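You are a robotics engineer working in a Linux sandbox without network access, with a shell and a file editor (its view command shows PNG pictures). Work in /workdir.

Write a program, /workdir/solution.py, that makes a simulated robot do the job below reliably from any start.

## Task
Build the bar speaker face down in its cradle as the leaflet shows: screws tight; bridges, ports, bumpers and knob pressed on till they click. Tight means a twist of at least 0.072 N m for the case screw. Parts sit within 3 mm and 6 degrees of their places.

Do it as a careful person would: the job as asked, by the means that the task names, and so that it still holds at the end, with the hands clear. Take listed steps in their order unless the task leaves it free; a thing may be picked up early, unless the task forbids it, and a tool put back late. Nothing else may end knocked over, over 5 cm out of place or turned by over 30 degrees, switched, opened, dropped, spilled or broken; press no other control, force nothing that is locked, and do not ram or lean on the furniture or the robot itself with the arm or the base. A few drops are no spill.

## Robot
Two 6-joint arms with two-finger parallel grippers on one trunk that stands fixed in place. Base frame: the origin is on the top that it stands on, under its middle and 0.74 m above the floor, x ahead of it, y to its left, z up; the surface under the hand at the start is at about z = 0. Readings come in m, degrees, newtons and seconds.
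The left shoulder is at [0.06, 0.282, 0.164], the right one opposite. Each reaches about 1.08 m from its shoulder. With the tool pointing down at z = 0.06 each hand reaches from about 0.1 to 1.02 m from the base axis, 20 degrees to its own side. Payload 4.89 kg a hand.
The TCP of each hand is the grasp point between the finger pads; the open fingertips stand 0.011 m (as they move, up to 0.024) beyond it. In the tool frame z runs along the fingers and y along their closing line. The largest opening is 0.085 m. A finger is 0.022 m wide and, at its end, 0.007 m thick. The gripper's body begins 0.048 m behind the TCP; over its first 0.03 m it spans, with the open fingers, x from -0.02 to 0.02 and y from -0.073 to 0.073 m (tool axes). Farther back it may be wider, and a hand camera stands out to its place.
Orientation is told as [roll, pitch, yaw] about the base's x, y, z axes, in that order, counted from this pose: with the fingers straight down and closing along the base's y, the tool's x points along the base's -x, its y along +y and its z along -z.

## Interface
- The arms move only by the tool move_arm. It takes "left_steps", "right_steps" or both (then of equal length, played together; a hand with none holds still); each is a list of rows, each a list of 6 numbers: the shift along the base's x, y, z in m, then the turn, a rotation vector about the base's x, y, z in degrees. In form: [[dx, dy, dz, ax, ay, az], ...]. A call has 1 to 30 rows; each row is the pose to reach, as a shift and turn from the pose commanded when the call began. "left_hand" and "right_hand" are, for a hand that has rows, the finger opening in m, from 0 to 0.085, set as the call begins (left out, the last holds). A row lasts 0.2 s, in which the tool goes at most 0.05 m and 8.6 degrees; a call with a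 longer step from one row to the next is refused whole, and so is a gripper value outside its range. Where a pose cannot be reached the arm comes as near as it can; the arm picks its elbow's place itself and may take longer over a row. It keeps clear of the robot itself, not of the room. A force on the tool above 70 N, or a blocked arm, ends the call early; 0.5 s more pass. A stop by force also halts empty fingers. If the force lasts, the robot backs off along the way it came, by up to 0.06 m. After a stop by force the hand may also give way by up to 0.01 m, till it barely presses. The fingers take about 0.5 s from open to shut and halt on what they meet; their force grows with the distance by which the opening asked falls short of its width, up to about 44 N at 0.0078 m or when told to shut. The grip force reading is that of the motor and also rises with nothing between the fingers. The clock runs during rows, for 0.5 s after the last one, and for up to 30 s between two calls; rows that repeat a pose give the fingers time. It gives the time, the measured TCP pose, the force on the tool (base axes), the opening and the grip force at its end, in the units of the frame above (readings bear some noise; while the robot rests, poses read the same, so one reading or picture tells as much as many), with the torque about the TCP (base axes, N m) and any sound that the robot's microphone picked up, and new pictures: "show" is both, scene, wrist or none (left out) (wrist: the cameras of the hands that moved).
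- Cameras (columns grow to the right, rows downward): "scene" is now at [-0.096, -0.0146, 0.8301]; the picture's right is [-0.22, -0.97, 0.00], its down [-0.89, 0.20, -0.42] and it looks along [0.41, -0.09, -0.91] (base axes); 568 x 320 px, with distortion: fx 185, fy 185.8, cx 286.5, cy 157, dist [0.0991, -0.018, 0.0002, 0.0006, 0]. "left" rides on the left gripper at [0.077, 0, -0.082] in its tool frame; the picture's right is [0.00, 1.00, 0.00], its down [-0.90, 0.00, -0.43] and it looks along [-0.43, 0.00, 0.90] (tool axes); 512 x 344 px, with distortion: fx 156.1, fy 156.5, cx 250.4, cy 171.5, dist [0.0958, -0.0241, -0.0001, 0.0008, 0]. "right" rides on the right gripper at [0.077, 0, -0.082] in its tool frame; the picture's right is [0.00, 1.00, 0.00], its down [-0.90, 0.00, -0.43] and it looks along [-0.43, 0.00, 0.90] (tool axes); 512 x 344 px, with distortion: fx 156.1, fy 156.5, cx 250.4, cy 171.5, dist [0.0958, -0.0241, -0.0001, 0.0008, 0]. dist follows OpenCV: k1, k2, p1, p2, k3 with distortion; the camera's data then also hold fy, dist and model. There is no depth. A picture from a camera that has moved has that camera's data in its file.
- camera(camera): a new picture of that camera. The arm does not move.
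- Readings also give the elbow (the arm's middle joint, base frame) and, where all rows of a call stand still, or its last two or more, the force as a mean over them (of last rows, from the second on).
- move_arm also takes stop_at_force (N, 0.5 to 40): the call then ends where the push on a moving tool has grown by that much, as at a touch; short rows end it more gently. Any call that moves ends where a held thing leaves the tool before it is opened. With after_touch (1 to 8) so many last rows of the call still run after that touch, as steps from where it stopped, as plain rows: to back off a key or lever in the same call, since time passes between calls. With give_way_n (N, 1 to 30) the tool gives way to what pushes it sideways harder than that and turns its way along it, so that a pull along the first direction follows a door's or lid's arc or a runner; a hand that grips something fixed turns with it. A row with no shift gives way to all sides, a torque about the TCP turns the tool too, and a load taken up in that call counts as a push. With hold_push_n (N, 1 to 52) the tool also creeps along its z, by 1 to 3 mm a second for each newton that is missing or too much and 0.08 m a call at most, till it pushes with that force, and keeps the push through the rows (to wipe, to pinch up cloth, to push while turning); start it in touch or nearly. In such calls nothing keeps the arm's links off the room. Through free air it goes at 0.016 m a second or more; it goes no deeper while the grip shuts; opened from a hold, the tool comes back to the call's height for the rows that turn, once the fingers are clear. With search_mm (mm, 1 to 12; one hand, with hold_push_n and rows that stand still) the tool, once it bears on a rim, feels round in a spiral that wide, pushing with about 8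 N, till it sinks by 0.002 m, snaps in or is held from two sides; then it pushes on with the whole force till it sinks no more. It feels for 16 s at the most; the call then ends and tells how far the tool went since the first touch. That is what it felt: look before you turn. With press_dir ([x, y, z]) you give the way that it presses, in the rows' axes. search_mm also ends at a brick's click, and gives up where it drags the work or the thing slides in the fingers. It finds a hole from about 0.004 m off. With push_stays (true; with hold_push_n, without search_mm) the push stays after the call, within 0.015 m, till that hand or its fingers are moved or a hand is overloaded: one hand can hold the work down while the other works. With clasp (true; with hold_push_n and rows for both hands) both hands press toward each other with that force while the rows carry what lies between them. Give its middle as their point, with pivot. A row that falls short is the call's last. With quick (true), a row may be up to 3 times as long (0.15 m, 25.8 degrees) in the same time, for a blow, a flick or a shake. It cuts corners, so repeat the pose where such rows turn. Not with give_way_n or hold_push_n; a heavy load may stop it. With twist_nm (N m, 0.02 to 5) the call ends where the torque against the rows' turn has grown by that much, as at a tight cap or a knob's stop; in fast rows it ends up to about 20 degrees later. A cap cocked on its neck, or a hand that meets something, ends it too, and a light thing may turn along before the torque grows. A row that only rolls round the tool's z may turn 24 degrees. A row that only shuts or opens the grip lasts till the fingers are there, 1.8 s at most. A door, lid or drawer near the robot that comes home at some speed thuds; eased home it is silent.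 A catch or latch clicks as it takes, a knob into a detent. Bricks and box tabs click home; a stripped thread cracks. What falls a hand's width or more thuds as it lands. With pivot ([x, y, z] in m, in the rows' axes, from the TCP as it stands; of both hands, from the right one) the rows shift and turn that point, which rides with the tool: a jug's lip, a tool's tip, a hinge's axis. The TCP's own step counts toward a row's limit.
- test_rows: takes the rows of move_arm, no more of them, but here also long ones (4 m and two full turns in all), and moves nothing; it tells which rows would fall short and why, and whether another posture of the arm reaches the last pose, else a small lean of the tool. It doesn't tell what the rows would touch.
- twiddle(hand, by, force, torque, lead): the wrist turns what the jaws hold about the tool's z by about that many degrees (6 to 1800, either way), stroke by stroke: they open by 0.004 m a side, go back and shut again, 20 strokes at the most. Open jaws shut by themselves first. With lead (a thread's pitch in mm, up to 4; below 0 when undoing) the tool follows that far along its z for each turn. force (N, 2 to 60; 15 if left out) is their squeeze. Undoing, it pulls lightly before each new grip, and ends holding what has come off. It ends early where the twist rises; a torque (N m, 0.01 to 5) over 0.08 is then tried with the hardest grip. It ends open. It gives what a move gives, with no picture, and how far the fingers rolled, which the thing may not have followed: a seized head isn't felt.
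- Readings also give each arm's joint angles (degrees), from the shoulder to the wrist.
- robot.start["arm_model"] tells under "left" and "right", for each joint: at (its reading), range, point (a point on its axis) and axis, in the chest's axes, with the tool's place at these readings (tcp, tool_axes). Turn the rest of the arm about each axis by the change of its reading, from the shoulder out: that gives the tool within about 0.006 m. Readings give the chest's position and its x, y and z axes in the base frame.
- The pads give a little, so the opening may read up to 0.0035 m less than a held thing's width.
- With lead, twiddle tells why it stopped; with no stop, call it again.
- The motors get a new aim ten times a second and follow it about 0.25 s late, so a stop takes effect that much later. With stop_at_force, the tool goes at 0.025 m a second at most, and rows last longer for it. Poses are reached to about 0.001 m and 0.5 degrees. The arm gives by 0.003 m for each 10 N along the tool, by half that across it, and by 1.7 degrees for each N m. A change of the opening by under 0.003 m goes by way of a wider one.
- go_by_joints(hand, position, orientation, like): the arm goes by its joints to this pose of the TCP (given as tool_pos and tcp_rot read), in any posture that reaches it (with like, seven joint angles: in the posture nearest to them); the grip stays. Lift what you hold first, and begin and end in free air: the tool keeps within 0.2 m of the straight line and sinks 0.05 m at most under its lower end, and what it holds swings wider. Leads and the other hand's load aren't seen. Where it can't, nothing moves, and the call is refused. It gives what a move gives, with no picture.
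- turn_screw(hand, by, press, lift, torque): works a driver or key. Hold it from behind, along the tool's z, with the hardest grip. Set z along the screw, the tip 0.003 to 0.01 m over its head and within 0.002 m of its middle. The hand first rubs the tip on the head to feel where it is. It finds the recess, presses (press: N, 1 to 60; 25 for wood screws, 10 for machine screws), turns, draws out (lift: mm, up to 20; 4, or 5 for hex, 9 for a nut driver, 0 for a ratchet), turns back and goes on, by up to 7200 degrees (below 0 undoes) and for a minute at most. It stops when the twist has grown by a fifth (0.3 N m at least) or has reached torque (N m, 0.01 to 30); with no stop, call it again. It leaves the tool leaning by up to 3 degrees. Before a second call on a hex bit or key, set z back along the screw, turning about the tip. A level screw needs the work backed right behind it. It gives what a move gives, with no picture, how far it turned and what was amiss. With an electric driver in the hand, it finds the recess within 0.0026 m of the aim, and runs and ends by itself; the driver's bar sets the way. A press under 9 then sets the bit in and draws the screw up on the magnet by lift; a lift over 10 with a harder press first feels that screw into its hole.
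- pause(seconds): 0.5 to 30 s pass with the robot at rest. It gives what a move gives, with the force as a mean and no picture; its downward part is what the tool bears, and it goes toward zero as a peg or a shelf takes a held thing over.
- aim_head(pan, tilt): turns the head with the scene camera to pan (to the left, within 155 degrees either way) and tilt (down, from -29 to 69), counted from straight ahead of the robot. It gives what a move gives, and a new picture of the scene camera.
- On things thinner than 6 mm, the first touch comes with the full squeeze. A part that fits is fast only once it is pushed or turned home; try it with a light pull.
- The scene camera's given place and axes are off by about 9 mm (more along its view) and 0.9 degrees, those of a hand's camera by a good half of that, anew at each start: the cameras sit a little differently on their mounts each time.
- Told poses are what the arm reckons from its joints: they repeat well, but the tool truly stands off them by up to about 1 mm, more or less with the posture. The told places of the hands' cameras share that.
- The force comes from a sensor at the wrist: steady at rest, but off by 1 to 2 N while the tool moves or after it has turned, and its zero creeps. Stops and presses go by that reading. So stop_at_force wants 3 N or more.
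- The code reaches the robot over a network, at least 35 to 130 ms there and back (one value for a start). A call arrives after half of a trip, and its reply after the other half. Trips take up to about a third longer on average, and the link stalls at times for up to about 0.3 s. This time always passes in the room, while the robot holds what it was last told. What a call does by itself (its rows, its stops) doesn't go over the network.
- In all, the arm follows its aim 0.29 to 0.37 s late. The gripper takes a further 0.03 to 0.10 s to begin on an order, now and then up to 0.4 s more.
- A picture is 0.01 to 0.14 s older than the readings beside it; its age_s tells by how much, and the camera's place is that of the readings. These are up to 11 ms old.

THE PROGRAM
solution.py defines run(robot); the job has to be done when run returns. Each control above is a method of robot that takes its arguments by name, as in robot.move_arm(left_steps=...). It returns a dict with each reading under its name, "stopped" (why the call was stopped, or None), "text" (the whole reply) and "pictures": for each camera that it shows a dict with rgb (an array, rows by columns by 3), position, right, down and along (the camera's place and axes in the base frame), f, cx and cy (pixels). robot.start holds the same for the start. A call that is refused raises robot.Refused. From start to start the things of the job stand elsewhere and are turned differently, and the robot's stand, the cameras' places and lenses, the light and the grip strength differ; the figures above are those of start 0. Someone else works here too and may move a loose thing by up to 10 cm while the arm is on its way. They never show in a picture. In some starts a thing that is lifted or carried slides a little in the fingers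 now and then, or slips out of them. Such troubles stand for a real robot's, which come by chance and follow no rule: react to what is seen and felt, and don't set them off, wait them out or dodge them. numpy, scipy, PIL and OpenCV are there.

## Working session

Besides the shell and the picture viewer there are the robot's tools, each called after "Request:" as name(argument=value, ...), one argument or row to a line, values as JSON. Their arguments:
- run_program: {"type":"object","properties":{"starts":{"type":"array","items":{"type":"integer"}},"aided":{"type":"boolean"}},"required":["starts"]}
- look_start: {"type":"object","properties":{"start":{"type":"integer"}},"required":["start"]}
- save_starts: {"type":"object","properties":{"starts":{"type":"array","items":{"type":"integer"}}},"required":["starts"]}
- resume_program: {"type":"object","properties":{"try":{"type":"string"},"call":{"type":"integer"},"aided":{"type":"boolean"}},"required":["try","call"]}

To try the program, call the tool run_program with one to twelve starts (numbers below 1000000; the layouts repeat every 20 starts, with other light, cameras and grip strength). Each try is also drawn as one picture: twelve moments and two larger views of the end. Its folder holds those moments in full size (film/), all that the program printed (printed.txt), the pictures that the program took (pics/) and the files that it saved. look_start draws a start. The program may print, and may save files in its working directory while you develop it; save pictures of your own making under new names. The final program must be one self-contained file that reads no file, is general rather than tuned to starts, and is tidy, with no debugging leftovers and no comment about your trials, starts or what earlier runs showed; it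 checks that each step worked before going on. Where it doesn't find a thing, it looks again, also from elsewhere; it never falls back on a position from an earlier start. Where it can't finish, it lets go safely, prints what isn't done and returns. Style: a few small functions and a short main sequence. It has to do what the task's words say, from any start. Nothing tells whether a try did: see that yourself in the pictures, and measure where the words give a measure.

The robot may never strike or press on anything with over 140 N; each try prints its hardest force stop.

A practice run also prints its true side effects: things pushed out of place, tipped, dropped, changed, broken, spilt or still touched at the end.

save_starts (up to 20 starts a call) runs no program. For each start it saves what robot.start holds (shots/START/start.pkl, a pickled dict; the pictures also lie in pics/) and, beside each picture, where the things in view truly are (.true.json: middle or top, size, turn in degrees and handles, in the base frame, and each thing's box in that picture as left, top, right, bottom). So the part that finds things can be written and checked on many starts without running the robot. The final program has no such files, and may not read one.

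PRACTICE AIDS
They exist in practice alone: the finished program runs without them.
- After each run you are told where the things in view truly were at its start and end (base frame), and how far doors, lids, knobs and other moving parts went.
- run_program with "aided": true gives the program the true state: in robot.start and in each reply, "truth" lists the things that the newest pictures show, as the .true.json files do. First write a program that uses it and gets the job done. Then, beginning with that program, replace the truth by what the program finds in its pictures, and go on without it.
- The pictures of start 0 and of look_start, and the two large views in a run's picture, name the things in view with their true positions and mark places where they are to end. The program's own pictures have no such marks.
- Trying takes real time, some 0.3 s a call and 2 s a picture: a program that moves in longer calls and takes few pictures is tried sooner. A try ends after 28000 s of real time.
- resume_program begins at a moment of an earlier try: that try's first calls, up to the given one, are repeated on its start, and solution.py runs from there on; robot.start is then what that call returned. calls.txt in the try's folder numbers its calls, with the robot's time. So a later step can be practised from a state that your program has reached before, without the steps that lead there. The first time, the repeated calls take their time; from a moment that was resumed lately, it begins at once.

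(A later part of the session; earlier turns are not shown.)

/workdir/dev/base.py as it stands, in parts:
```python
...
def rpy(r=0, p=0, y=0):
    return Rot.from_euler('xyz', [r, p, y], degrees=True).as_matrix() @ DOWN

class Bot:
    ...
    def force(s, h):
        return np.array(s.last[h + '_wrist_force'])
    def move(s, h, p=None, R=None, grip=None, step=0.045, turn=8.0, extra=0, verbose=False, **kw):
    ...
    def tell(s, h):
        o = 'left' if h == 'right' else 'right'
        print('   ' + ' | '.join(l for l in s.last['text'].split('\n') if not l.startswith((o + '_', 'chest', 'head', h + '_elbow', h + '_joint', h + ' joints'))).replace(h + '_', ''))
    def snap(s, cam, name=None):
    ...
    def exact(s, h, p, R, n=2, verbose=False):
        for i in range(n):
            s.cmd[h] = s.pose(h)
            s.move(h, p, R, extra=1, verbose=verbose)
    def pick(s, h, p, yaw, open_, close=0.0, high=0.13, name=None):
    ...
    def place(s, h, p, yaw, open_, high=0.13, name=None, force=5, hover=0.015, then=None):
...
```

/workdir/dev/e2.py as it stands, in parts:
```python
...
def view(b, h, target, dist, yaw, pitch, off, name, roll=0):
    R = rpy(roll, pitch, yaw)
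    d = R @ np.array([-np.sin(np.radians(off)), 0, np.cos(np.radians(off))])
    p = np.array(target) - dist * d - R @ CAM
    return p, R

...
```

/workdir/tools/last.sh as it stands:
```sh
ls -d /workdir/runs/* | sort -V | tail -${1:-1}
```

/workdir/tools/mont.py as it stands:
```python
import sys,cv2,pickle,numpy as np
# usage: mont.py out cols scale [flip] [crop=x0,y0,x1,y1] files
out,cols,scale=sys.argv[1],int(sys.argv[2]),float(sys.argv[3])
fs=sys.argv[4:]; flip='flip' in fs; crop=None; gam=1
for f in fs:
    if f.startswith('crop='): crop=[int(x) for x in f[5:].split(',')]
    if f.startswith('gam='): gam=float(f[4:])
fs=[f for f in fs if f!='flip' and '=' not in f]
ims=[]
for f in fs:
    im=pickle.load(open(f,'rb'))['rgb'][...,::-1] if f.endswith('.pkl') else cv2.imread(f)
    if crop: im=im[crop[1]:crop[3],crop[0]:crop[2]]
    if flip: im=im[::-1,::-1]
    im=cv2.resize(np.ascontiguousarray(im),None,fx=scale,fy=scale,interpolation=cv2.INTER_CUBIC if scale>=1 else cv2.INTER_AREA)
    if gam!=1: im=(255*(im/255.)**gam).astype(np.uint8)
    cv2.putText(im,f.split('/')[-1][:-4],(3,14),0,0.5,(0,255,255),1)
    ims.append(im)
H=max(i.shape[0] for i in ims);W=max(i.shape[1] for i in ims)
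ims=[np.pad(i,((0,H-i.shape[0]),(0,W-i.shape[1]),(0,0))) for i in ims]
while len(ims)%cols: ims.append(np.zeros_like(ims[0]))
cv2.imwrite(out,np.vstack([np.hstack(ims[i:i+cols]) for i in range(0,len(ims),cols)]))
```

```bash
cd /workdir; for R in $(sh tools/last.sh 3); do echo $R; grep -E 'TRUTH|left the' $R/printed.txt | sed 's/tool_pos: //; s/tcp_rot: //; s/wrist_force/F/; s/moment/M/; s/finger_gap/gap/; s/grasp_force/G/; s/, /,/g' | cut -c1-200; done;  python3 tools/mont.py v/a.png 12 1.25 gam=0.7 crop=195,135,305,245 $(for R in $(sh tools/last.sh 3); do ls $R/{bar,mes}*.pkl; done)
```

```text
/workdir/runs/006_start0
TRUTH {'name': 'bar driver','centre': [0.12,0.016,0.012],'size': [0.055,0.055,0.024],'yaw': 86.0,'tilt': 0,'foot_top_z': [0.0,0.024]}
TRUTH {'name': 'bar driver','centre': [0.12,0.016,0.012],'size': [0.055,0.055,0.024],'yaw': 86.0,'tilt': 0,'foot_top_z': [0.0,0.024]}
TRUTH {'name': 'steel mesh disc','centre': [0.181,-0.08,0.003],'size': [0.055,0.055,0.006],'yaw': -77.0,'tilt': 0,'foot_top_z': [0.0,0.006]}
TRUTH {'name': 'steel mesh disc','centre': [0.181,-0.081,0.003],'size': [0.055,0.055,0.006],'yaw': -76.0,'tilt': 0,'foot_top_z': [0.0,0.006]}
/workdir/runs/006_start20
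TRUTH {'name': 'bar driver','centre': [0.12,0.016,0.012],'size': [0.055,0.055,0.024],'yaw': 86.0,'tilt': 0,'foot_top_z': [0.0,0.024]}
   t: 22.5 | [0.1203,0.0158,0.0811] | [0.3,-0.3,90.2] | F: [-1.2,2.1,-0.2] | M: [-0.16,-0.09,-0.02] | gap: 0.0 | G: 19.6 | stopped in row 1 (right hand): the held thing left the tool; the commanded po
TRUTH {'name': 'bar driver','centre': [0.134,0.015,0.012],'size': [0.055,0.055,0.024],'yaw': 80.0,'tilt': 0,'foot_top_z': [0.0,0.024]}
TRUTH {'name': 'steel mesh disc','centre': [0.181,-0.08,0.003],'size': [0.055,0.055,0.006],'yaw': -77.0,'tilt': 0,'foot_top_z': [0.0,0.006]}
TRUTH {'name': 'steel mesh disc','centre': [0.181,-0.081,0.003],'size': [0.055,0.055,0.006],'yaw': -77.0,'tilt': 0,'foot_top_z': [0.0,0.006]}
/workdir/runs/006_start40
TRUTH {'name': 'bar driver','centre': [0.12,0.016,0.012],'size': [0.055,0.055,0.024],'yaw': 86.0,'tilt': 0,'foot_top_z': [0.0,0.024]}
TRUTH {'name': 'bar driver','centre': [0.121,0.016,0.012],'size': [0.055,0.055,0.024],'yaw': 86.0,'tilt': 0,'foot_top_z': [0.0,0.024]}
TRUTH {'name': 'steel mesh disc','centre': [0.181,-0.08,0.003],'size': [0.055,0.055,0.006],'yaw': -77.0,'tilt': 0,'foot_top_z': [0.0,0.006]}
TRUTH {'name': 'steel mesh disc','centre': [0.181,-0.08,0.003],'size': [0.055,0.055,0.006],'yaw': -76.0,'tilt': 0,'foot_top_z': [0.0,0.006]}
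```

View /workdir/v/a.png

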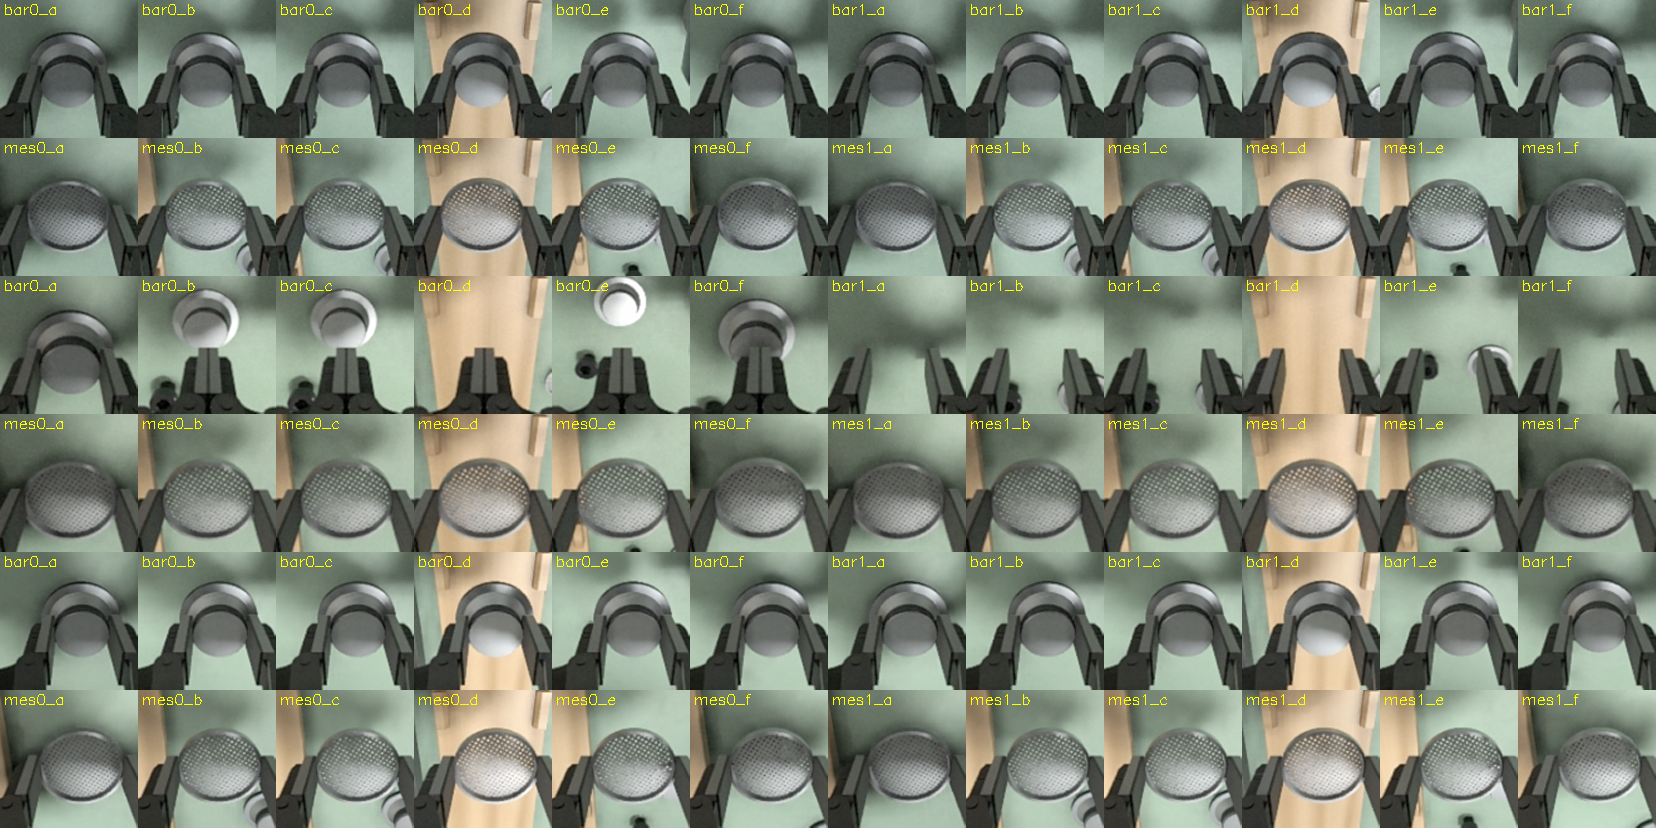

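```bash
cd /workdir && cat >> dev/base.py <<'EOF'

import builtins
def print(*a):
    with open('log.txt', 'a') as f: builtins.print(*a, file=f)
def H(x, y, z): return np.array([0.2897 + y / 1000, -0.0797 - x / 1000, 0.012 + z / 1000])
EOF
cat > tools/log.sh <<'EOF'
grep -v ^MOVE $1/log.txt | sed 's/tool_pos: //; s/tcp_rot: //; s/wrist_force/F/; s/moment/M/; s/finger_gap/gap/; s/grasp_force/G/; s/, /,/g; s/ | /|/g; s/(right hand)//; s/(left hand)//; s/the force on the tool changed by as much as was asked; the commanded pose now lies on the row.s line,as far along as the tool got/TOUCH/' | cut -c1-${2:-500}
EOF
cat > dev/e5.py <<'EOF'

def run(robot):
    b = Bot(robot)
    b.move('left', [0.45, 0.50, 0.3])
    h = 'right'
    b.move(h, [0.4, -0.1, 0.2], rpy())
    print('HOUSING')
    a = np.radians(-1.2)
    b.pick(h, [0.4266 - 0.04375, -0.1 - 0.04375 * a, 0.024 + 0.006], 90 - 1.2, 0.025)
    b.place(h, H(0, -43.75, 30), 90, 0.02, name='hous', hover=0.025)
    print('SHELL')
    b.pick(h, [0.4244 - 0.008, -0.3833, 0.0475], 0.4, 0.055, name='shel')
    b.place(h, H(-8, 0, 22 + 47.5), -90, 0.05, name='shel', hover=0.03, force=6)
    for k, x in enumerate((-110, 0, 110)):
        b.move(h, H(x, 77, 100), rpy(), extra=2); b.snap(h, f'top{k}')
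    print('SCREW')
    b.pick(h, [0.132, -0.192, 0.024 + 0.0155], 90, 0.025, name='scre')
    R = rpy(0, 0, 90)
    p = H(-160, -35, 46 + 39.5)
    b.move(h, [p[0], p[1], 0.13], R)
    b.move(h, p + [0, 0, 0.008], R, step=0.02)
    b.exact(h, p + [0, 0, 0.005], R, 2, True)
    b.snap(h, 'scre_c')
    b.move(h, p - [0, 0, 0.012], R, step=0.002, stop_at_force=4, verbose=True)
    b.snap(h, 'scre_d')
    for i in range(3):
        b.last = robot.twiddle(hand=h, by=720, force=20, torque=0.1, lead=1.0); b.tell(h)
        b.snap(h, f'scre_e{i}'); print('TRUTH', [t for t in b.truth if 'screw' in t['name']])
EOF
cat dev/base.py dev/e5.py > solution.py
```

```text
(no output)
```

Request:
run_program(
  starts=[40],
  aided=true,
)

```text
start 40: the program ran to its end; ended at 228 s after 59 calls; force stops 0; side effects: none; picture: runs/007_start40/film.png
truly, at the start (base frame, m): front housing middle [0.426, -0.1, 0.022], turned -91.0 degrees; steel mesh disc middle [0.181, -0.08, 0.003], turned -77.0 degrees; bar driver middle [0.211, 0.206, 0.012], turned 142.0 degrees; steel mesh disc middle [0.036, 0.235, 0.003], turned 91.0 degrees; bar driver middle [0.12, 0.016, 0.012], turned 86.0 degrees; blue cell pack middle [0.461, 0.122, 0.01], turned -80.0 degrees; sound board middle [0.351, 0.448, 0.024], turned -8.0 degrees; rear shell middle [0.424, -0.383, 0.019], turned 0.0 degrees; driver bridge middle [0.288, 0.344, 0.004], turned 59.0 degrees; driver bridge middle [0.584, 0.211, 0.004], turned -16.0 degrees; bass port middle [0.161, 0.093, 0.011], turned 3.0 degrees; rubber bumper middle [0.505, 0.244, 0.006], turned 114.0 degrees; bass port middle [0.31, 0.165, 0.011], turned 58.0 degrees; rubber bumper middle [0.381, 0.138, 0.006], turned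 153.0 degrees; ribbed knob middle [0.404, 0.338, 0.008], turned 106.0 degrees; leaflet middle [0.623, -0.089, 0.133], turned -88.0 degrees
truly, at the end (base frame, m): front housing middle [0.289, -0.079, 0.034], turned -90.0 degrees; steel mesh disc middle [0.181, -0.08, 0.003], turned -77.0 degrees; bar driver middle [0.211, 0.206, 0.012], turned 142.0 degrees; steel mesh disc middle [0.036, 0.235, 0.003], turned 91.0 degrees; bar driver middle [0.12, 0.016, 0.012], turned 86.0 degrees; blue cell pack middle [0.461, 0.122, 0.01], turned -80.0 degrees; sound board middle [0.351, 0.448, 0.024], turned -8.0 degrees; rear shell middle [0.424, -0.381, 0.019], turned 2.0 degrees; driver bridge middle [0.288, 0.344, 0.004], turned 59.0 degrees; driver bridge middle [0.584, 0.211, 0.004], turned -16.0 degrees; case screw middle [0.254, 0.081, 0.052], turned 26.0 degrees; bass port middle [0.161, 0.093, 0.011], turned 3.0 degrees; rubber bumper middle [0.505, 0.244, 0.006], turned 114.0 degrees; bass port middle [0.31, 0.165, 0.011], turned 58.0 degrees; rubber bumper middle [0.381, 0.138, 0.006], turned 153.0 degrees; ribbed knob middle [0.404, 0.338, 0.008], turned 106.0 degrees
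```

```bash
cd /workdir; R=$(sh tools/last.sh); sh tools/log.sh $R 700 | sed -n '/SHELL/,$p'; tail -12 $R/calls.txt; python3 tools/mont.py v/a.png 4 3 gam=0.7 crop=190,125,320,235 $R/scre_*.pkl $R/shel_b.pkl
```

```text
SHELL
   t: 34.0|[0.4165,-0.3828,0.0475]|[0.2,-0.2,0.6]|F: [2.6,-6.1,0.0]|M: [0.93,0.36,-0.04]|gap: 0.0548|G: 0.0
   t: 35.5|[0.4165,-0.3828,0.0477]|[0.0,-0.3,0.3]|F: [2.9,-6.4,-0.4]|mean force: [2.69,-6.45,0.31]|M: [0.94,0.34,0.02]|gap: 0.0399|G: 28.2
   t: 38.0|[0.4167,-0.3827,0.1299]|[-0.1,-0.5,0.3]|F: [3.1,-5.9,-0.9]|mean force: [2.82,-6.22,-0.71]|M: [0.91,0.44,-0.04]|gap: 0.0|G: 23.5|stopped in row 7 : the held thing left the tool; the commanded pose is now the measured one
   t: 42.3|[0.2895,-0.0715,0.1114]|[-0.2,0.0,-89.9]|F: [6.0,-12.9,-0.5]|M: [1.96,0.85,-0.08]|gap: 0.0|G: 23.7
   t: 43.4|[0.2894,-0.0716,0.1115]|[0.3,0.0,-89.9]|F: [5.4,-12.2,-0.3]|M: [1.87,0.76,-0.06]|gap: 0.0|G: 23.4
   t: 47.6|[0.2901,-0.0718,0.0772]|[0.3,0.0,-89.9]|F: [-0.1,-0.2,-0.3]|M: [0.02,-0.02,-0.02]|gap: 0.0|G: 23.5
   t: 49.3|[0.2901,-0.0718,0.0771]|[0.3,0.0,-90.2]|F: [0.4,0.3,0.0]|mean force: [0.1,-0.24,-0.09]|M: [-0.05,0.05,-0.02]|gap: 0.0504|G: 0.0
   t: 50.8|[0.2897,-0.072,0.1261]|[0.3,0.0,-90.2]|F: [0.5,-0.1,-0.7]|M: [0.01,0.06,-0.03]|gap: 0.0504|G: 0.0
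TRUTH [('rear shell',[0.424,-0.381,0.019],2.0,0,[0.0,0.038])]
SCREW
   t: 65.3|[0.1313,-0.1922,0.0396]|[0.0,-0.1,90.0]|F: [-5.8,13.0,0.9]|M: [-1.99,-0.82,0.07]|gap: 0.0252|G: 0.1
   t: 66.8|[0.1313,-0.1921,0.0398]|[0.0,-0.1,90.0]|F: [-5.7,13.4,1.6]|mean force: [-5.54,12.85,1.56]|M: [-2.05,-0.8,0.07]|gap: 0.0088|G: 28.8
   t: 69.0|[0.1314,-0.1921,0.1303]|[0.0,-0.1,90.0]|F: [-5.4,12.4,0.3]|mean force: [-5.68,12.11,0.65]|M: [-1.89,-0.76,0.06]|gap: 0.0088|G: 28.8
   t: 73.5|[0.2553,0.0798,0.1021]|[0.0,-0.1,90.0]|F: [-5.4,12.6,1.0]|M: [-1.92,-0.77,0.07]|gap: 0.0088|G: 29.0
   t: 74.6|[0.2544,0.0805,0.1031]|[-0.1,0.4,90.0]|F: [-5.0,12.8,1.0]|M: [-1.96,-0.71,0.08]|gap: 0.0088|G: 28.0
   t: 77.4|[0.2543,0.0806,0.0867]|[0.0,0.4,90.0]|F: [-0.3,-0.1,-0.1]|M: [0.03,-0.01,0.0]|gap: 0.0088|G: 29.2|stopped in row 9 : TOUCH
   t: 118.3|[0.2538,0.0814,0.0851]|[-0.4,-0.8,-89.5]|F: [5.8,-12.9,-1.5]|mean force: [5.81,-12.92,-1.48]|M: [1.97,0.81,-0.12]|gap: 0.0147|G: 0.1|fingers rolled: 720.0|strokes: 5
TRUTH [{'name': 'case screw','centre': [0.254,0.08,0.055],'size': [0.009,0.009,0.02],'yaw': 5.0,'tilt': 0,'foot_top_z': [0.045,0.065]}]
   t: 168.0|[0.2542,0.0814,0.0827]|[-0.5,-0.8,-89.4]|F: [5.3,-13.3,-2.0]|mean force: [5.45,-13.13,-1.98]|M: [2.01,0.75,-0.12]|gap: 0.0147|G: 0.1|fingers rolled: 720.0|strokes: 5
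TRUTH [{'name': 'case screw','centre': [0.254,0.081,0.054],'size': [0.009,0.009,0.02],'yaw': 5.0,'tilt': 0,'foot_top_z': [0.044,0.064]}]
   t: 228.0|[0.2539,0.0807,0.0804]|[-0.8,-0.3,-88.9]|F: [5.3,-12.9,-1.2]|mean force: [5.33,-12.89,-1.39]|M: [1.96,0.75,-0.12]|gap: 0.0155|G: 0.0|fingers rolled: 720.0|strokes: 6
TRUTH [{'name': 'case screw','centre': [0.254,0.081,0.052],'size': [0.009,0.009,0.02],'yaw': 26.0,'tilt': 0,'foot_top_z': [0.042,0.062]}]
48 72.3 s move_arm
49 73.5 s move_arm
50 74.6 s move_arm
51 74.6 s camera
52 77.4 s move_arm
53 77.4 s camera
54 118.3 s twiddle
55 118.4 s camera
56 168.0 s twiddle
57 168.2 s camera
58 228.0 s twiddle
59 228.0 s camera
```

View /workdir/v/a.png

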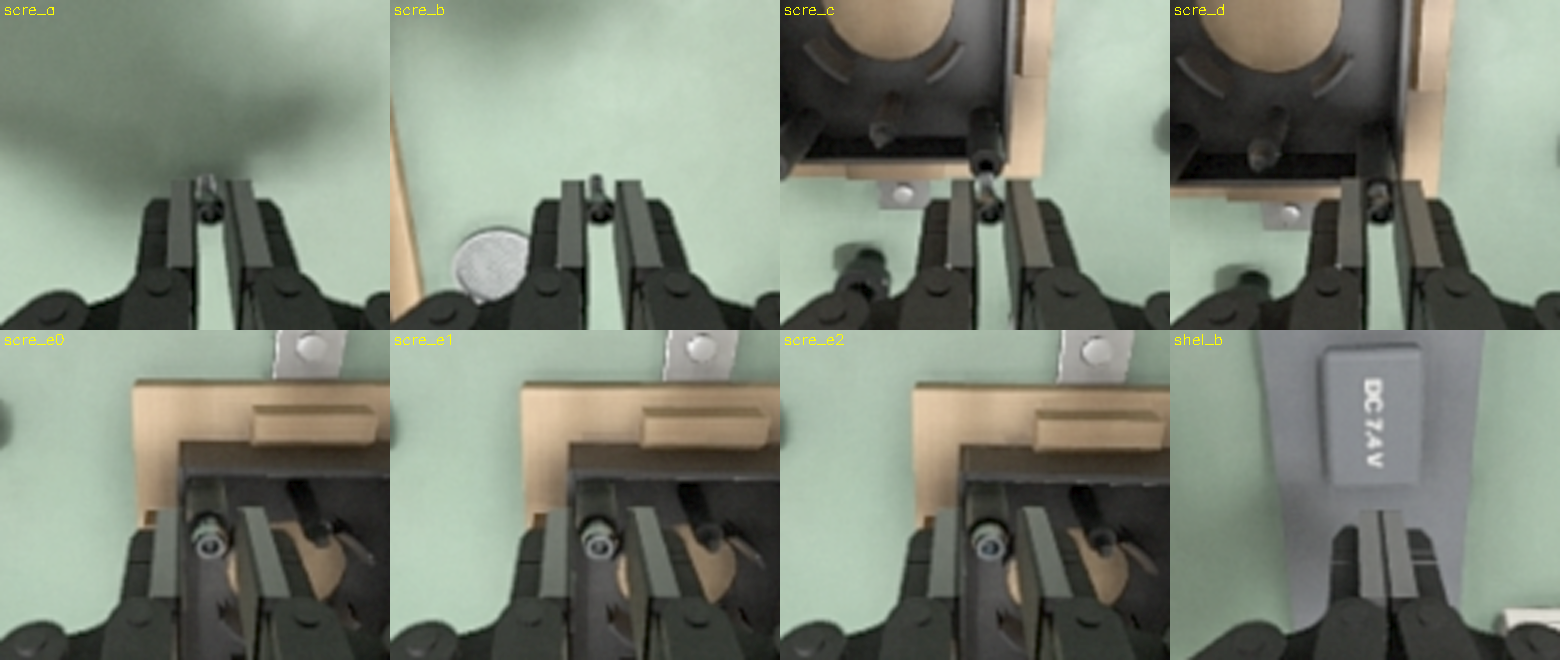

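```bash
cd /workdir && for d in runs/006* runs/007*; do echo $d; stat -c '%y %n' $d/*.pkl $d/film.png $d/pics/000_left.png | sort | sed -n '1p;2p;10p;$p' | cut -c12-19,36-; done; cat runs/007_start40/pics/000_right.json; ls runs/007_start40/pics | head; ps aux | head -20
```

```text
runs/006_start0
00:00:00 runs/006_start0/film.png
00:00:00 runs/006_start0/pics/000_left.png
03:24:36 runs/006_start0/bar1_b.pkl
03:26:18 runs/006_start0/mes1_f.pkl
runs/006_start20
00:00:00 runs/006_start20/film.png
00:00:00 runs/006_start20/pics/000_left.png
03:24:31 runs/006_start20/bar1_b.pkl
03:25:58 runs/006_start20/mes1_f.pkl
runs/006_start40
00:00:00 runs/006_start40/film.png
00:00:00 runs/006_start40/pics/000_left.png
03:24:35 runs/006_start40/bar1_b.pkl
03:26:13 runs/006_start40/mes1_f.pkl
runs/007_start40
00:00:00 runs/007_start40/film.png
00:00:00 runs/007_start40/pics/000_left.png
03:28:50 runs/007_start40/top1.pkl
03:34:07 runs/007_start40/scre_e2.pkl
{"position": [0.5144, -0.2177, 0.3705], "right": [0.0001, 1.0, 0.0006], "down": [0.9023, -0.0004, 0.4313], "along": [0.4313, 0.0005, -0.9023], "f": 156.1, "cx": 250.4, "cy": 171.5, "fy": 156.5, "dist": [0.0958, -0.0241, -0.0001, 0.0008, 0], "model": "radial", "age_s": 0.034}000_left.json
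000_left.png
000_right.json
000_right.png
000_scene.json
000_scene.png
015_right.json
015_right.png
020_right.json
020_right.png
USER       PID %CPU %MEM    VSZ   RSS TTY      STAT START   TIME COMMAND
root         1  0.3  0.3  64776 12884 ?        S<Ll 03:11   0:05 /process_api --firecracker-init --addr 0.0.0.0:2024 --max-ws-buffer-size 32768 --block-local-connections --log-vsock-port 5002 --control-vsock-port 5001 --listen-vsock-port 2024 --tcp-readiness-only --auth-required
root         2  0.0  0.0      0     0 ?        S    03:11   0:00 [kthreadd]
root         3  0.0  0.0      0     0 ?        S    03:11   0:00 [pool_workqueue_release]
root         4  0.0  0.0      0     0 ?        I<   03:11   0:00 [kworker/R-rcu_gp]
root         5  0.0  0.0      0     0 ?        I<   03:11   0:00 [kworker/R-sync_wq]
root         6  0.0  0.0      0     0 ?        I<   03:11   0:00 [kworker/R-kvfree_rcu_reclaim]
root         7  0.0  0.0      0     0 ?        I<   03:11   0:00 [kworker/R-slub_flushwq]
root         8  0.0  0.0      0     0 ?        I<   03:11   0:00 [kworker/R-netns]
root         9  0.0  0.0      0     0 ?        I    03:11   0:00 [kworker/0:0-virtio_vsock]
root        10  0.0  0.0      0     0 ?        I<   03:11   0:00 [kworker/0:0H-kblockd]
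root        12  0.0  0.0      0     0 ?        I    03:11   0:00 [kworker/u8:0-events_unbound]
root        13  0.0  0.0      0     0 ?        I<   03:11   0:00 [kworker/R-mm_percpu_wq]
root        14  0.0  0.0      0     0 ?        S    03:11   0:00 [ksoftirqd/0]
root        15  0.0  0.0      0     0 ?        I    03:11   0:00 [rcu_preempt]
root        16  0.0  0.0      0     0 ?        S    03:11   0:00 [rcu_exp_par_gp_kthread_worker/0]
root        17  0.0  0.0      0     0 ?        S    03:11   0:00 [rcu_exp_gp_kthread_worker]
root        18  0.0  0.0      0     0 ?        S    03:11   0:00 [migration/0]
root        19  0.0  0.0      0     0 ?        I<   03:11   0:00 [kworker/R-vmap_drain]
root        20  0.0  0.0      0     0 ?        I<   03:11   0:00 [kworker/R-vmap_drain_helpers]
```

```bash
cd /workdir && mkdir -p src && cat > src/10_geometry.py <<'EOF'
"""Builds the bar speaker in its cradle, in the order of the leaflet.

Lengths are in mm, angles in degrees, and poses are 4 x 4 matrices in the base frame.
"""
import itertools
from collections import namedtuple
from dataclasses import dataclass, field

import cv2
import numpy as np
from scipy.ndimage import gaussian_filter1d
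from scipy.spatial.transform import Rotation

cv2.setNumThreads(1)


class Trouble(Exception):
    """A step did not work out."""


# ---------------------------------------------------------------- geometry

def frame(x=0.0, y=0.0, z=0.0, roll=0.0, pitch=0.0, yaw=0.0):
    pose = np.eye(4)
    pose[:3, :3] = Rotation.from_euler("xyz", [roll, pitch, yaw], degrees=True).as_matrix()
    pose[:3, 3] = x, y, z
    return pose


def angles(pose):
    """Roll, pitch and yaw."""
    return np.degrees([np.arctan2(pose[2, 1], pose[2, 2]), -np.arcsin(np.clip(pose[2, 0], -1, 1)),
                       np.arctan2(pose[1, 0], pose[0, 0])])


def tilt(pose):
    return np.degrees(np.arccos(np.clip(pose[2, 2], -1, 1)))


def wrap(angle, period=360):
    return (angle + period / 2) % period - period / 2


def raised(pose, height):
    return frame(z=height) @ pose


def at_height(pose, z):
    return raised(pose, z - pose[2, 3])


def apply(pose, points):
    return np.asarray(points, float) @ pose[:3, :3].T + pose[:3, 3]


def apart(a, b):
    """Level distance between two poses."""
    return np.linalg.norm(a[:2, 3] - b[:2, 3])


def unit(vectors):
    return vectors / (np.linalg.norm(vectors, axis=-1, keepdims=True) + 1e-12)


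inverse = np.linalg.inv

# An upright box, or a cylinder of diameter `length` where there is no width.
Solid = namedtuple("Solid", "x y bottom top length width", defaults=[None])


def distance(solids, points):
    """Roughly how far the points are from the nearest solid; below zero inside it."""
    nearest = np.full(points.shape[:-1], np.inf)
    for s in solids:
        x, y, z = points[..., 0] - s.x, points[..., 1] - s.y, points[..., 2]
        if s.width is None:
            side = np.hypot(x, y) - s.length / 2
        else:
            side = np.maximum(abs(x) - s.length / 2, abs(y) - s.width / 2)
        nearest = np.minimum(nearest, np.maximum(side, np.maximum(s.bottom - z, z - s.top)))
    return nearest


# Edges are rows of a point, its tangent, and +1 or -1 where the outer side is known to be lighter or darker.

def line(a, b, sign=0, spacing=3.0):
    a, b = np.array(a, float), np.array(b, float)
    count = max(2, int(np.linalg.norm(b - a) / spacing))
    along = (np.arange(count)[:, None] + 0.5) / count
    return np.c_[a + along * (b - a), np.tile(unit(b - a), (count, 1)), np.full(count, sign)]


def ring(x, y, z, diameter, sign=0):
    a = np.linspace(0, 2 * np.pi, int(np.clip(diameter, 8, 24)) * 2, endpoint=False)
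    return np.c_[x + diameter / 2 * np.cos(a), y + diameter / 2 * np.sin(a), z + 0 * a,
                 -np.sin(a), np.cos(a), 0 * a, sign + 0 * a]


def corners(x, y, length, width):
    return [(x + i * length / 2, y + j * width / 2) for i, j in ((-1, -1), (1, -1), (1, 1), (-1, 1))]


def outline(x, y, z, length, width, sign=0, spacing=3.0):
    points = [(*corner, z) for corner in corners(x, y, length, width)]
    return np.vstack([line(points[i - 1], points[i], sign, spacing) for i in range(4)])


EOF
cat > src/40_arm.py <<'EOF'
# ---------------------------------------------------------------- arms
# The hand's frame has its origin at the TCP, z up the fingers, y along their closing line and the camera at -x.

TRAVEL = 125.0          # height of the TCP at which hand and load clear all but the leaflet
CAMERA = np.array([-77.0, 0.0, 82.0])
WRIST = np.array([0.0, 0.0, 242.0])
SHOULDER_OFFSET = 134.0
NEAREST, FARTHEST = 235.0, 880.0    # of the wrist from the arm's own axis
TWIST_LIMIT = 165.0


class Arm:
    """One arm with its gripper and camera; both arms share one dict of the newest readings."""

    def __init__(self, robot, side, readings):
        self.robot, self.side, self.readings = robot, side, readings
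        self.sign = 1 if side == "left" else -1
        self.axis = np.array([60.0, self.sign * 420.0])
        self.mount = np.eye(4)

    def read(self, name):
        return np.array(self.readings[f"{self.side}_{name}"], float)

    @property
    def pose(self):
        return frame(*self.read("tool_pos") * 1000, *self.read("tcp_rot"))

    @property
    def gap(self):
        return float(self.read("finger_gap")) * 1000

    def span(self, pose):
        return apply(pose, WRIST)[:2] - self.axis

    def heading(self, pose):
        x, y = self.span(pose)
        return np.degrees(np.arctan2(y, x) + self.sign * np.arcsin(min(1, SHOULDER_OFFSET / np.hypot(x, y))))

    def twist(self, pose):
        """About how far the last joint is turned at this pose."""
        return wrap(angles(pose)[2] - self.heading(pose))

    def in_range(self, pose):
        return NEAREST <= np.linalg.norm(self.span(pose)) <= FARTHEST and abs(self.twist(pose)) < TWIST_LIMIT - 10

    def rows(self, poses):
        now = self.pose
        turns = Rotation.from_matrix([p[:3, :3] @ now[:3, :3].T for p in poses]).as_rotvec(degrees=True)
        return np.c_[[(p[:3, 3] - now[:3, 3]) / 1000 for p in poses], turns].tolist()

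    def play(self, poses, gap=None, **options):
        """One call of move_arm through these poses."""
        if gap is not None:
            options[f"{self.side}_hand"] = float(np.clip(gap, 0, 85)) / 1000
        reply = self.robot.move_arm(**{f"{self.side}_steps": self.rows(poses)}, **options)
        self.readings.update(reply)
        return reply

    def way(self, start, end, step=44.0):
        """Poses from start to end that keep off the arm's own axis and within the last joint's range."""
        a, b = (np.r_[p[:3, 3], angles(p)[:2], self.heading(p) + self.twist(p)] for p in (start, end))
        nearest = min(NEAREST + 30, *(np.linalg.norm(self.span(p)) for p in (start, end)))
        turn = np.hypot(np.linalg.norm(b[3:5] - a[3:5]), abs(b[5] - a[5]) + abs(b[3] - a[3]))
        count = int(max(np.linalg.norm(b[:3] - a[:3]) / step, turn / 8.0)) + 1
        while True:
            poses = [frame(*values) for values in np.linspace(a, b, count + 1)]
            for pose in poses:
                span = self.span(pose)
                pose[:2, 3] += unit(span) * max(0, nearest - np.linalg.norm(span))
            if np.linalg.norm(np.diff([p[:3, 3] for p in poses], axis=0), axis=1).max() < 48:
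                return poses[1:]
            count += 1

    def can_follow(self, poses):
        poses = poses[::-(len(poses) // 30 + 1)][::-1]
        return "fall short" not in self.robot.test_rows(**{f"{self.side}_steps": self.rows(poses)})["text"]

    def follow(self, poses, gap=None, rest=0):
        poses = poses + poses[-1:] * rest
        for first in range(0, len(poses), 30):
            reply = self.play(poses[first:first + 30], gap)
            if reply["stopped"] or "out of reach" in reply["text"]:
                raise Trouble(f"the {self.side} arm stopped: {reply['stopped'] or 'out of reach'}")

    def move(self, pose, gap=None, step=44.0, rest=0):
        self.follow(self.way(self.pose, pose, step), gap, rest)

    def look(self):
        picture = self.robot.camera(camera=self.side)["pictures"][self.side]
        return View(picture, self.mount, self.pose, self.gap)


def camera_at(x, y, z, yaw, pitch=0.0):
    """The hand's pose that puts its camera at this place."""
    return frame(x, y, z, 0, pitch, yaw) @ frame(*-CAMERA)


EOF
cat > src/30_view.py <<'EOF'
# ---------------------------------------------------------------- pictures

def fingertip(gap):
    """How far the fingertips stand beyond the TCP."""
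    return np.interp(gap, [0, 20, 40, 55, 70, 85], [24.3, 24.3, 22.9, 20.6, 16.8, 11.0])


def hand_solids(gap):
    tip = -fingertip(gap)
    solids = [Solid(0, 0, tip + 58, 100, 40, 120 + gap * 0.3), Solid(0, 0, 85, 300, 90)]
    for side in (-1, 1):
        solids += [Solid(0, side * (gap / 2 + 4), tip, tip + 38, 22, 8),
                   Solid(0, side * (gap / 2 + 12), tip + 38, tip + 58, 30, 32)]
    return solids


class View:
    """A picture of a hand camera, with where that camera and its hand were."""

    def __init__(self, picture, mount, hand, gap):
        self.rgb = np.asarray(picture["rgb"], np.float32)
        self.focus = np.array([picture["f"], picture["fy"]])
        self.centre = np.array([picture["cx"], picture["cy"]])
        self.distortion = np.array(picture["dist"], float)
        u, _, v = np.linalg.svd(np.array([picture["right"], picture["down"], picture["along"]]).T)
        self.told = frame(*np.array(picture["position"]) * 1000)
        self.told[:3, :3] = u @ v
        self.pose, self.hand, self.gap = self.told @ mount, hand, gap

    @property
    def eye(self):
        return self.pose[:3, 3]

    def project(self, points):
        local = (points - self.eye) @ self.pose[:3, :3]
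        depth = np.maximum(local[..., 2], 1e-3)
        x, y = local[..., 0] / depth, local[..., 1] / depth
        k1, k2, p1, p2, k3 = self.distortion
        r = np.minimum(x * x + y * y, 3.5)
        gain = 1 + r * (k1 + r * (k2 + r * k3)) + 2 * np.clip(p1 * y + p2 * x, -0.1, 0.1)
        return np.clip(np.stack([x * gain + p2 * r, y * gain + p1 * r], -1) * self.focus + self.centre, -3e3, 3e3)

    def on_level(self, pixels, z):
        """Where the rays of these pixels meet the height z."""
        flat = cv2.undistortPointsIter((np.reshape(pixels, (-1, 1, 2)) - self.centre) / self.focus, np.eye(3),
                                       self.distortion, None, None, (cv2.TERM_CRITERIA_COUNT, 20, 0))[:, 0]
        rays = np.c_[flat, np.ones(len(flat))] @ self.pose[:3, :3].T
        return self.eye + rays * (z - self.eye[2]) / np.minimum(rays[:, 2:], -0.01)


EOF
cat > dev/hook.py <<'EOF'


# ======================= development only =======================
import pickle, builtins, time, traceback, sys
_T = dict(n=0, calls=0, t=0.0, truth=[], tag='')
def log(*a):
    with open('log.txt', 'a') as f: builtins.print('[%d %.0fs]' % (_T['calls'], _T['t']), *a, file=f)
np.set_printoptions(precision=2, suppress=True, linewidth=200)
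class Spy:
    def __init__(s, robot):
        s._r = robot; s.start = robot.start; s.Refused = robot.Refused
        s.last = dict(robot.start)
    def __getattr__(s, name):
        f = getattr(s._r, name)
        def call(**kw):
            r = f(**kw)
            _T['calls'] += 1; _T['t'] = r.get('t', _T['t'])
            if name == 'camera' and r.get('truth'): _T['truth'] = r['truth']
            if name == 'camera': _T['pic'] = r['pictures'][kw['camera']]
            side = 'left' if ('left_steps' in kw or kw.get('hand') == 'left' or kw.get('camera') == 'left') else 'right'
            if name == 'pause': side = _T.get('side', side)
            _T['side'] = side
            o = 'left' if side == 'right' else 'right'
            txt = '|'.join(l for l in r['text'].split('\n') if not l.startswith((o + '_', 'chest', 'head', 't:', side + '_elbow', side + '_joint', side + ' joints', o + ' joints')))
            for a, b in [(side + '_', ''), ('tool_pos: ', ''), ('tcp_rot: ', ''), ('wrist_force: ', 'F'), ('moment: ', 'M'), ('finger_gap: ', 'gap'), ('grasp_force: ', 'G'), (', ', ','), ("the force on the tool changed by as much as was asked; the commanded pose now lies on the row's line,as far along as the tool got", 'TOUCH')]: txt = txt.replace(a, b)
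            fr = sys._getframe(1); names = []
            while fr and len(names) < 5: names.append(fr.f_code.co_name); fr = fr.f_back
            names = [n for n in names if n not in ('play', 'follow', 'move', 'wrapped', '_look')][:2]
            with open('calls.log', 'a') as g:
                builtins.print(_T['calls'], '%.1f' % _T['t'], side[0], name.replace('move_arm', ''), '<'.join(names), {k.replace(side + '_', ''): (len(v) if k.endswith('steps') else (round(v, 4) if isinstance(v, float) else v)) for k, v in kw.items() if k != 'camera'} or '', txt, file=g)
            return r
        return call
_look0 = Arm.look
def _look(self):
    v = _look0(self)
    v.name = 'v%04d' % _T['calls']
    d = dict(_T['pic']); d['png'] = cv2.imencode('.png', d.pop('rgb'))[1]
    pickle.dump(dict(picture=d, mount=self.mount, hand=v.hand, gap=v.gap, side=self.side, truth=_T['truth'], tag=_T['tag'] or sys._getframe(1).f_code.co_name), open(v.name + '.pkl', 'wb'))
    return v
Arm.look = _look
EOF
cat > dev/e6.py <<'EOF'

def find_wood(view):
    r, g, b = np.moveaxis(cv2.GaussianBlur(view.rgb, (0, 0), 1) + 8, -1, 0)
    X, Y = np.meshgrid(np.arange(120, 460, 2.), np.arange(-450, 450, 2.), indexing='ij')
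    uv = view.project(np.stack([X, Y, 12 + 0 * X], -1)).astype(np.float32)
    m = cv2.remap(((r > 1.02 * g) & (r > 1.15 * b) & (r > 70)).astype(np.uint8), uv[..., 0], uv[..., 1], 0)
    m = cv2.morphologyEx(m, cv2.MORPH_OPEN, np.ones((15, 15)))
    c = max(cv2.findContours(m, cv2.RETR_EXTERNAL, cv2.CHAIN_APPROX_NONE)[0], key=cv2.contourArea)
    (u, v), sz, a = cv2.minAreaRect(c)
    log('wood', 120 + 2 * v, -450 + 2 * u, sz, a)
    return np.array([120 + 2 * v, -450 + 2 * u])

def run(robot):
    robot = Spy(robot)
    rd = dict(robot.start)
    L, R = Arm(robot, 'left', rd), Arm(robot, 'right', rd)
    log(robot.start['arm_model']['left']['point'][0], robot.start['chest position'], L.pose[:3, 3], R.pose[:3, 3])
    things = {}
    def look(arm, tag):
        _T['tag'] = tag
        v = arm.look()
        for t in _T['truth']: things[(t['name'], tuple(t['centre']))] = t
        return v
    def park(a): return frame(380, a.sign * 560, 300, 0, 0, a.sign * 30)
    for a in (L, R):
        up = at_height(a.pose, max(310, a.pose[2, 3]))
        a.follow(a.way(a.pose, up) + a.way(up, park(a)))
    def go(a, pose, tag):
        try:
            a.move(pose, rest=1)
            return look(a, tag)
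        except Trouble as e: log(tag, e)
    for a in (R, L):
        v = go(a, camera_at(280, 0, 330, 0, 15), 'first')
        c = find_wood(v)
        end = c + [0, -a.sign * 130]
        h = a.heading(frame(*end, 120))
        for tw in (135, 45, -45, -135):
            go(a, frame(*end, 105, 0, 0, h + a.sign * tw), 'cal')
        go(a, frame(*(c + [0, a.sign * 100]), 105, 0, 0, 0), 'cal')
        views = [(330, -80, 290, 25), (320, -35, 290, 25), (320, 20, 290, 25), (520, 12, 330, 15), (480, -20, 330, 10)] if a is L else \
                [(290, -80, 240, 20), (270, -30, 240, 20), (270, 25, 240, 20), (420, 18, 240, 10), (420, -5, 240, 10), (430, -32, 240, 10)]
        for r, ang, z, pitch in views:
            ang *= a.sign
            go(a, camera_at(*(a.axis + r * np.array([np.cos(np.radians(ang)), np.sin(np.radians(ang))])), z, ang, pitch), 'survey')
        hub = frame(400, a.sign * 420, 140)
        a.move(hub)
        mine = [t for t in things.values() if t['name'] != 'leaflet' and (t['name'] in ('case screw', 'rear shell', 'front housing', 'cross screwdriver')) == (a is R)]
        for t in sorted(mine, key=lambda t: (t['centre'][0] > 0.44, np.arctan2(t['centre'][1] * 1000 - a.axis[1], t['centre'][0] * 1000 - 60))):
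            p = np.array(t['centre']) * 1000
            rad = np.degrees(np.arctan2(*(p[:2] - a.axis)[::-1]))
            yaw = {'rear shell': 90, 'front housing': 0}.get(t['name'], rad)
            far = p[0] > 440 and a is L
            if far: yaw = 80
            pose = camera_at(p[0], p[1], 200, yaw) if t['name'] != 'front housing' else camera_at(p[0] - 20, p[1], 230, 0, 15)
            if not a.in_range(pose): pose = camera_at(*(p[:2] + unit(p[:2] - a.axis) * 40), 220, rad, 20)
            way = a.way(a.pose, hub) + a.way(hub, pose) if far else a.way(a.pose, pose)
            if not a.can_follow(way): log('cannot look', t['name'], p); continue
            a.follow(way, rest=1); look(a, 'close ' + t['name'] + ' %.0f %.0f' % (p[0], p[1]))
        a.move(hub)
        if a is L and abs(c[1] + 80) < 3:
            for d in (100, 130, 160, 190, 220, 240):
                for yaw in (0, 90, -90):
                    log('reach', d, yaw, [(lean, round(np.linalg.norm(a.span(frame(60 + d, 420, 0, 0, lean, yaw))))) + tuple(int(a.can_follow(a.way(a.pose, frame(60 + d, 420, z, 0, lean, yaw)))) for z in (125, 25)) for lean in ((0, 15, 30, 45) if yaw == 0 else (0,))])
        a.move(park(a))
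    pickle.dump(list(things.values()), open('things.pk', 'wb'))
EOF
cat src/10* src/30* src/40* dev/hook.py dev/e6.py > solution.py; python3 -c "import solution"
```

```text
(no output)
```

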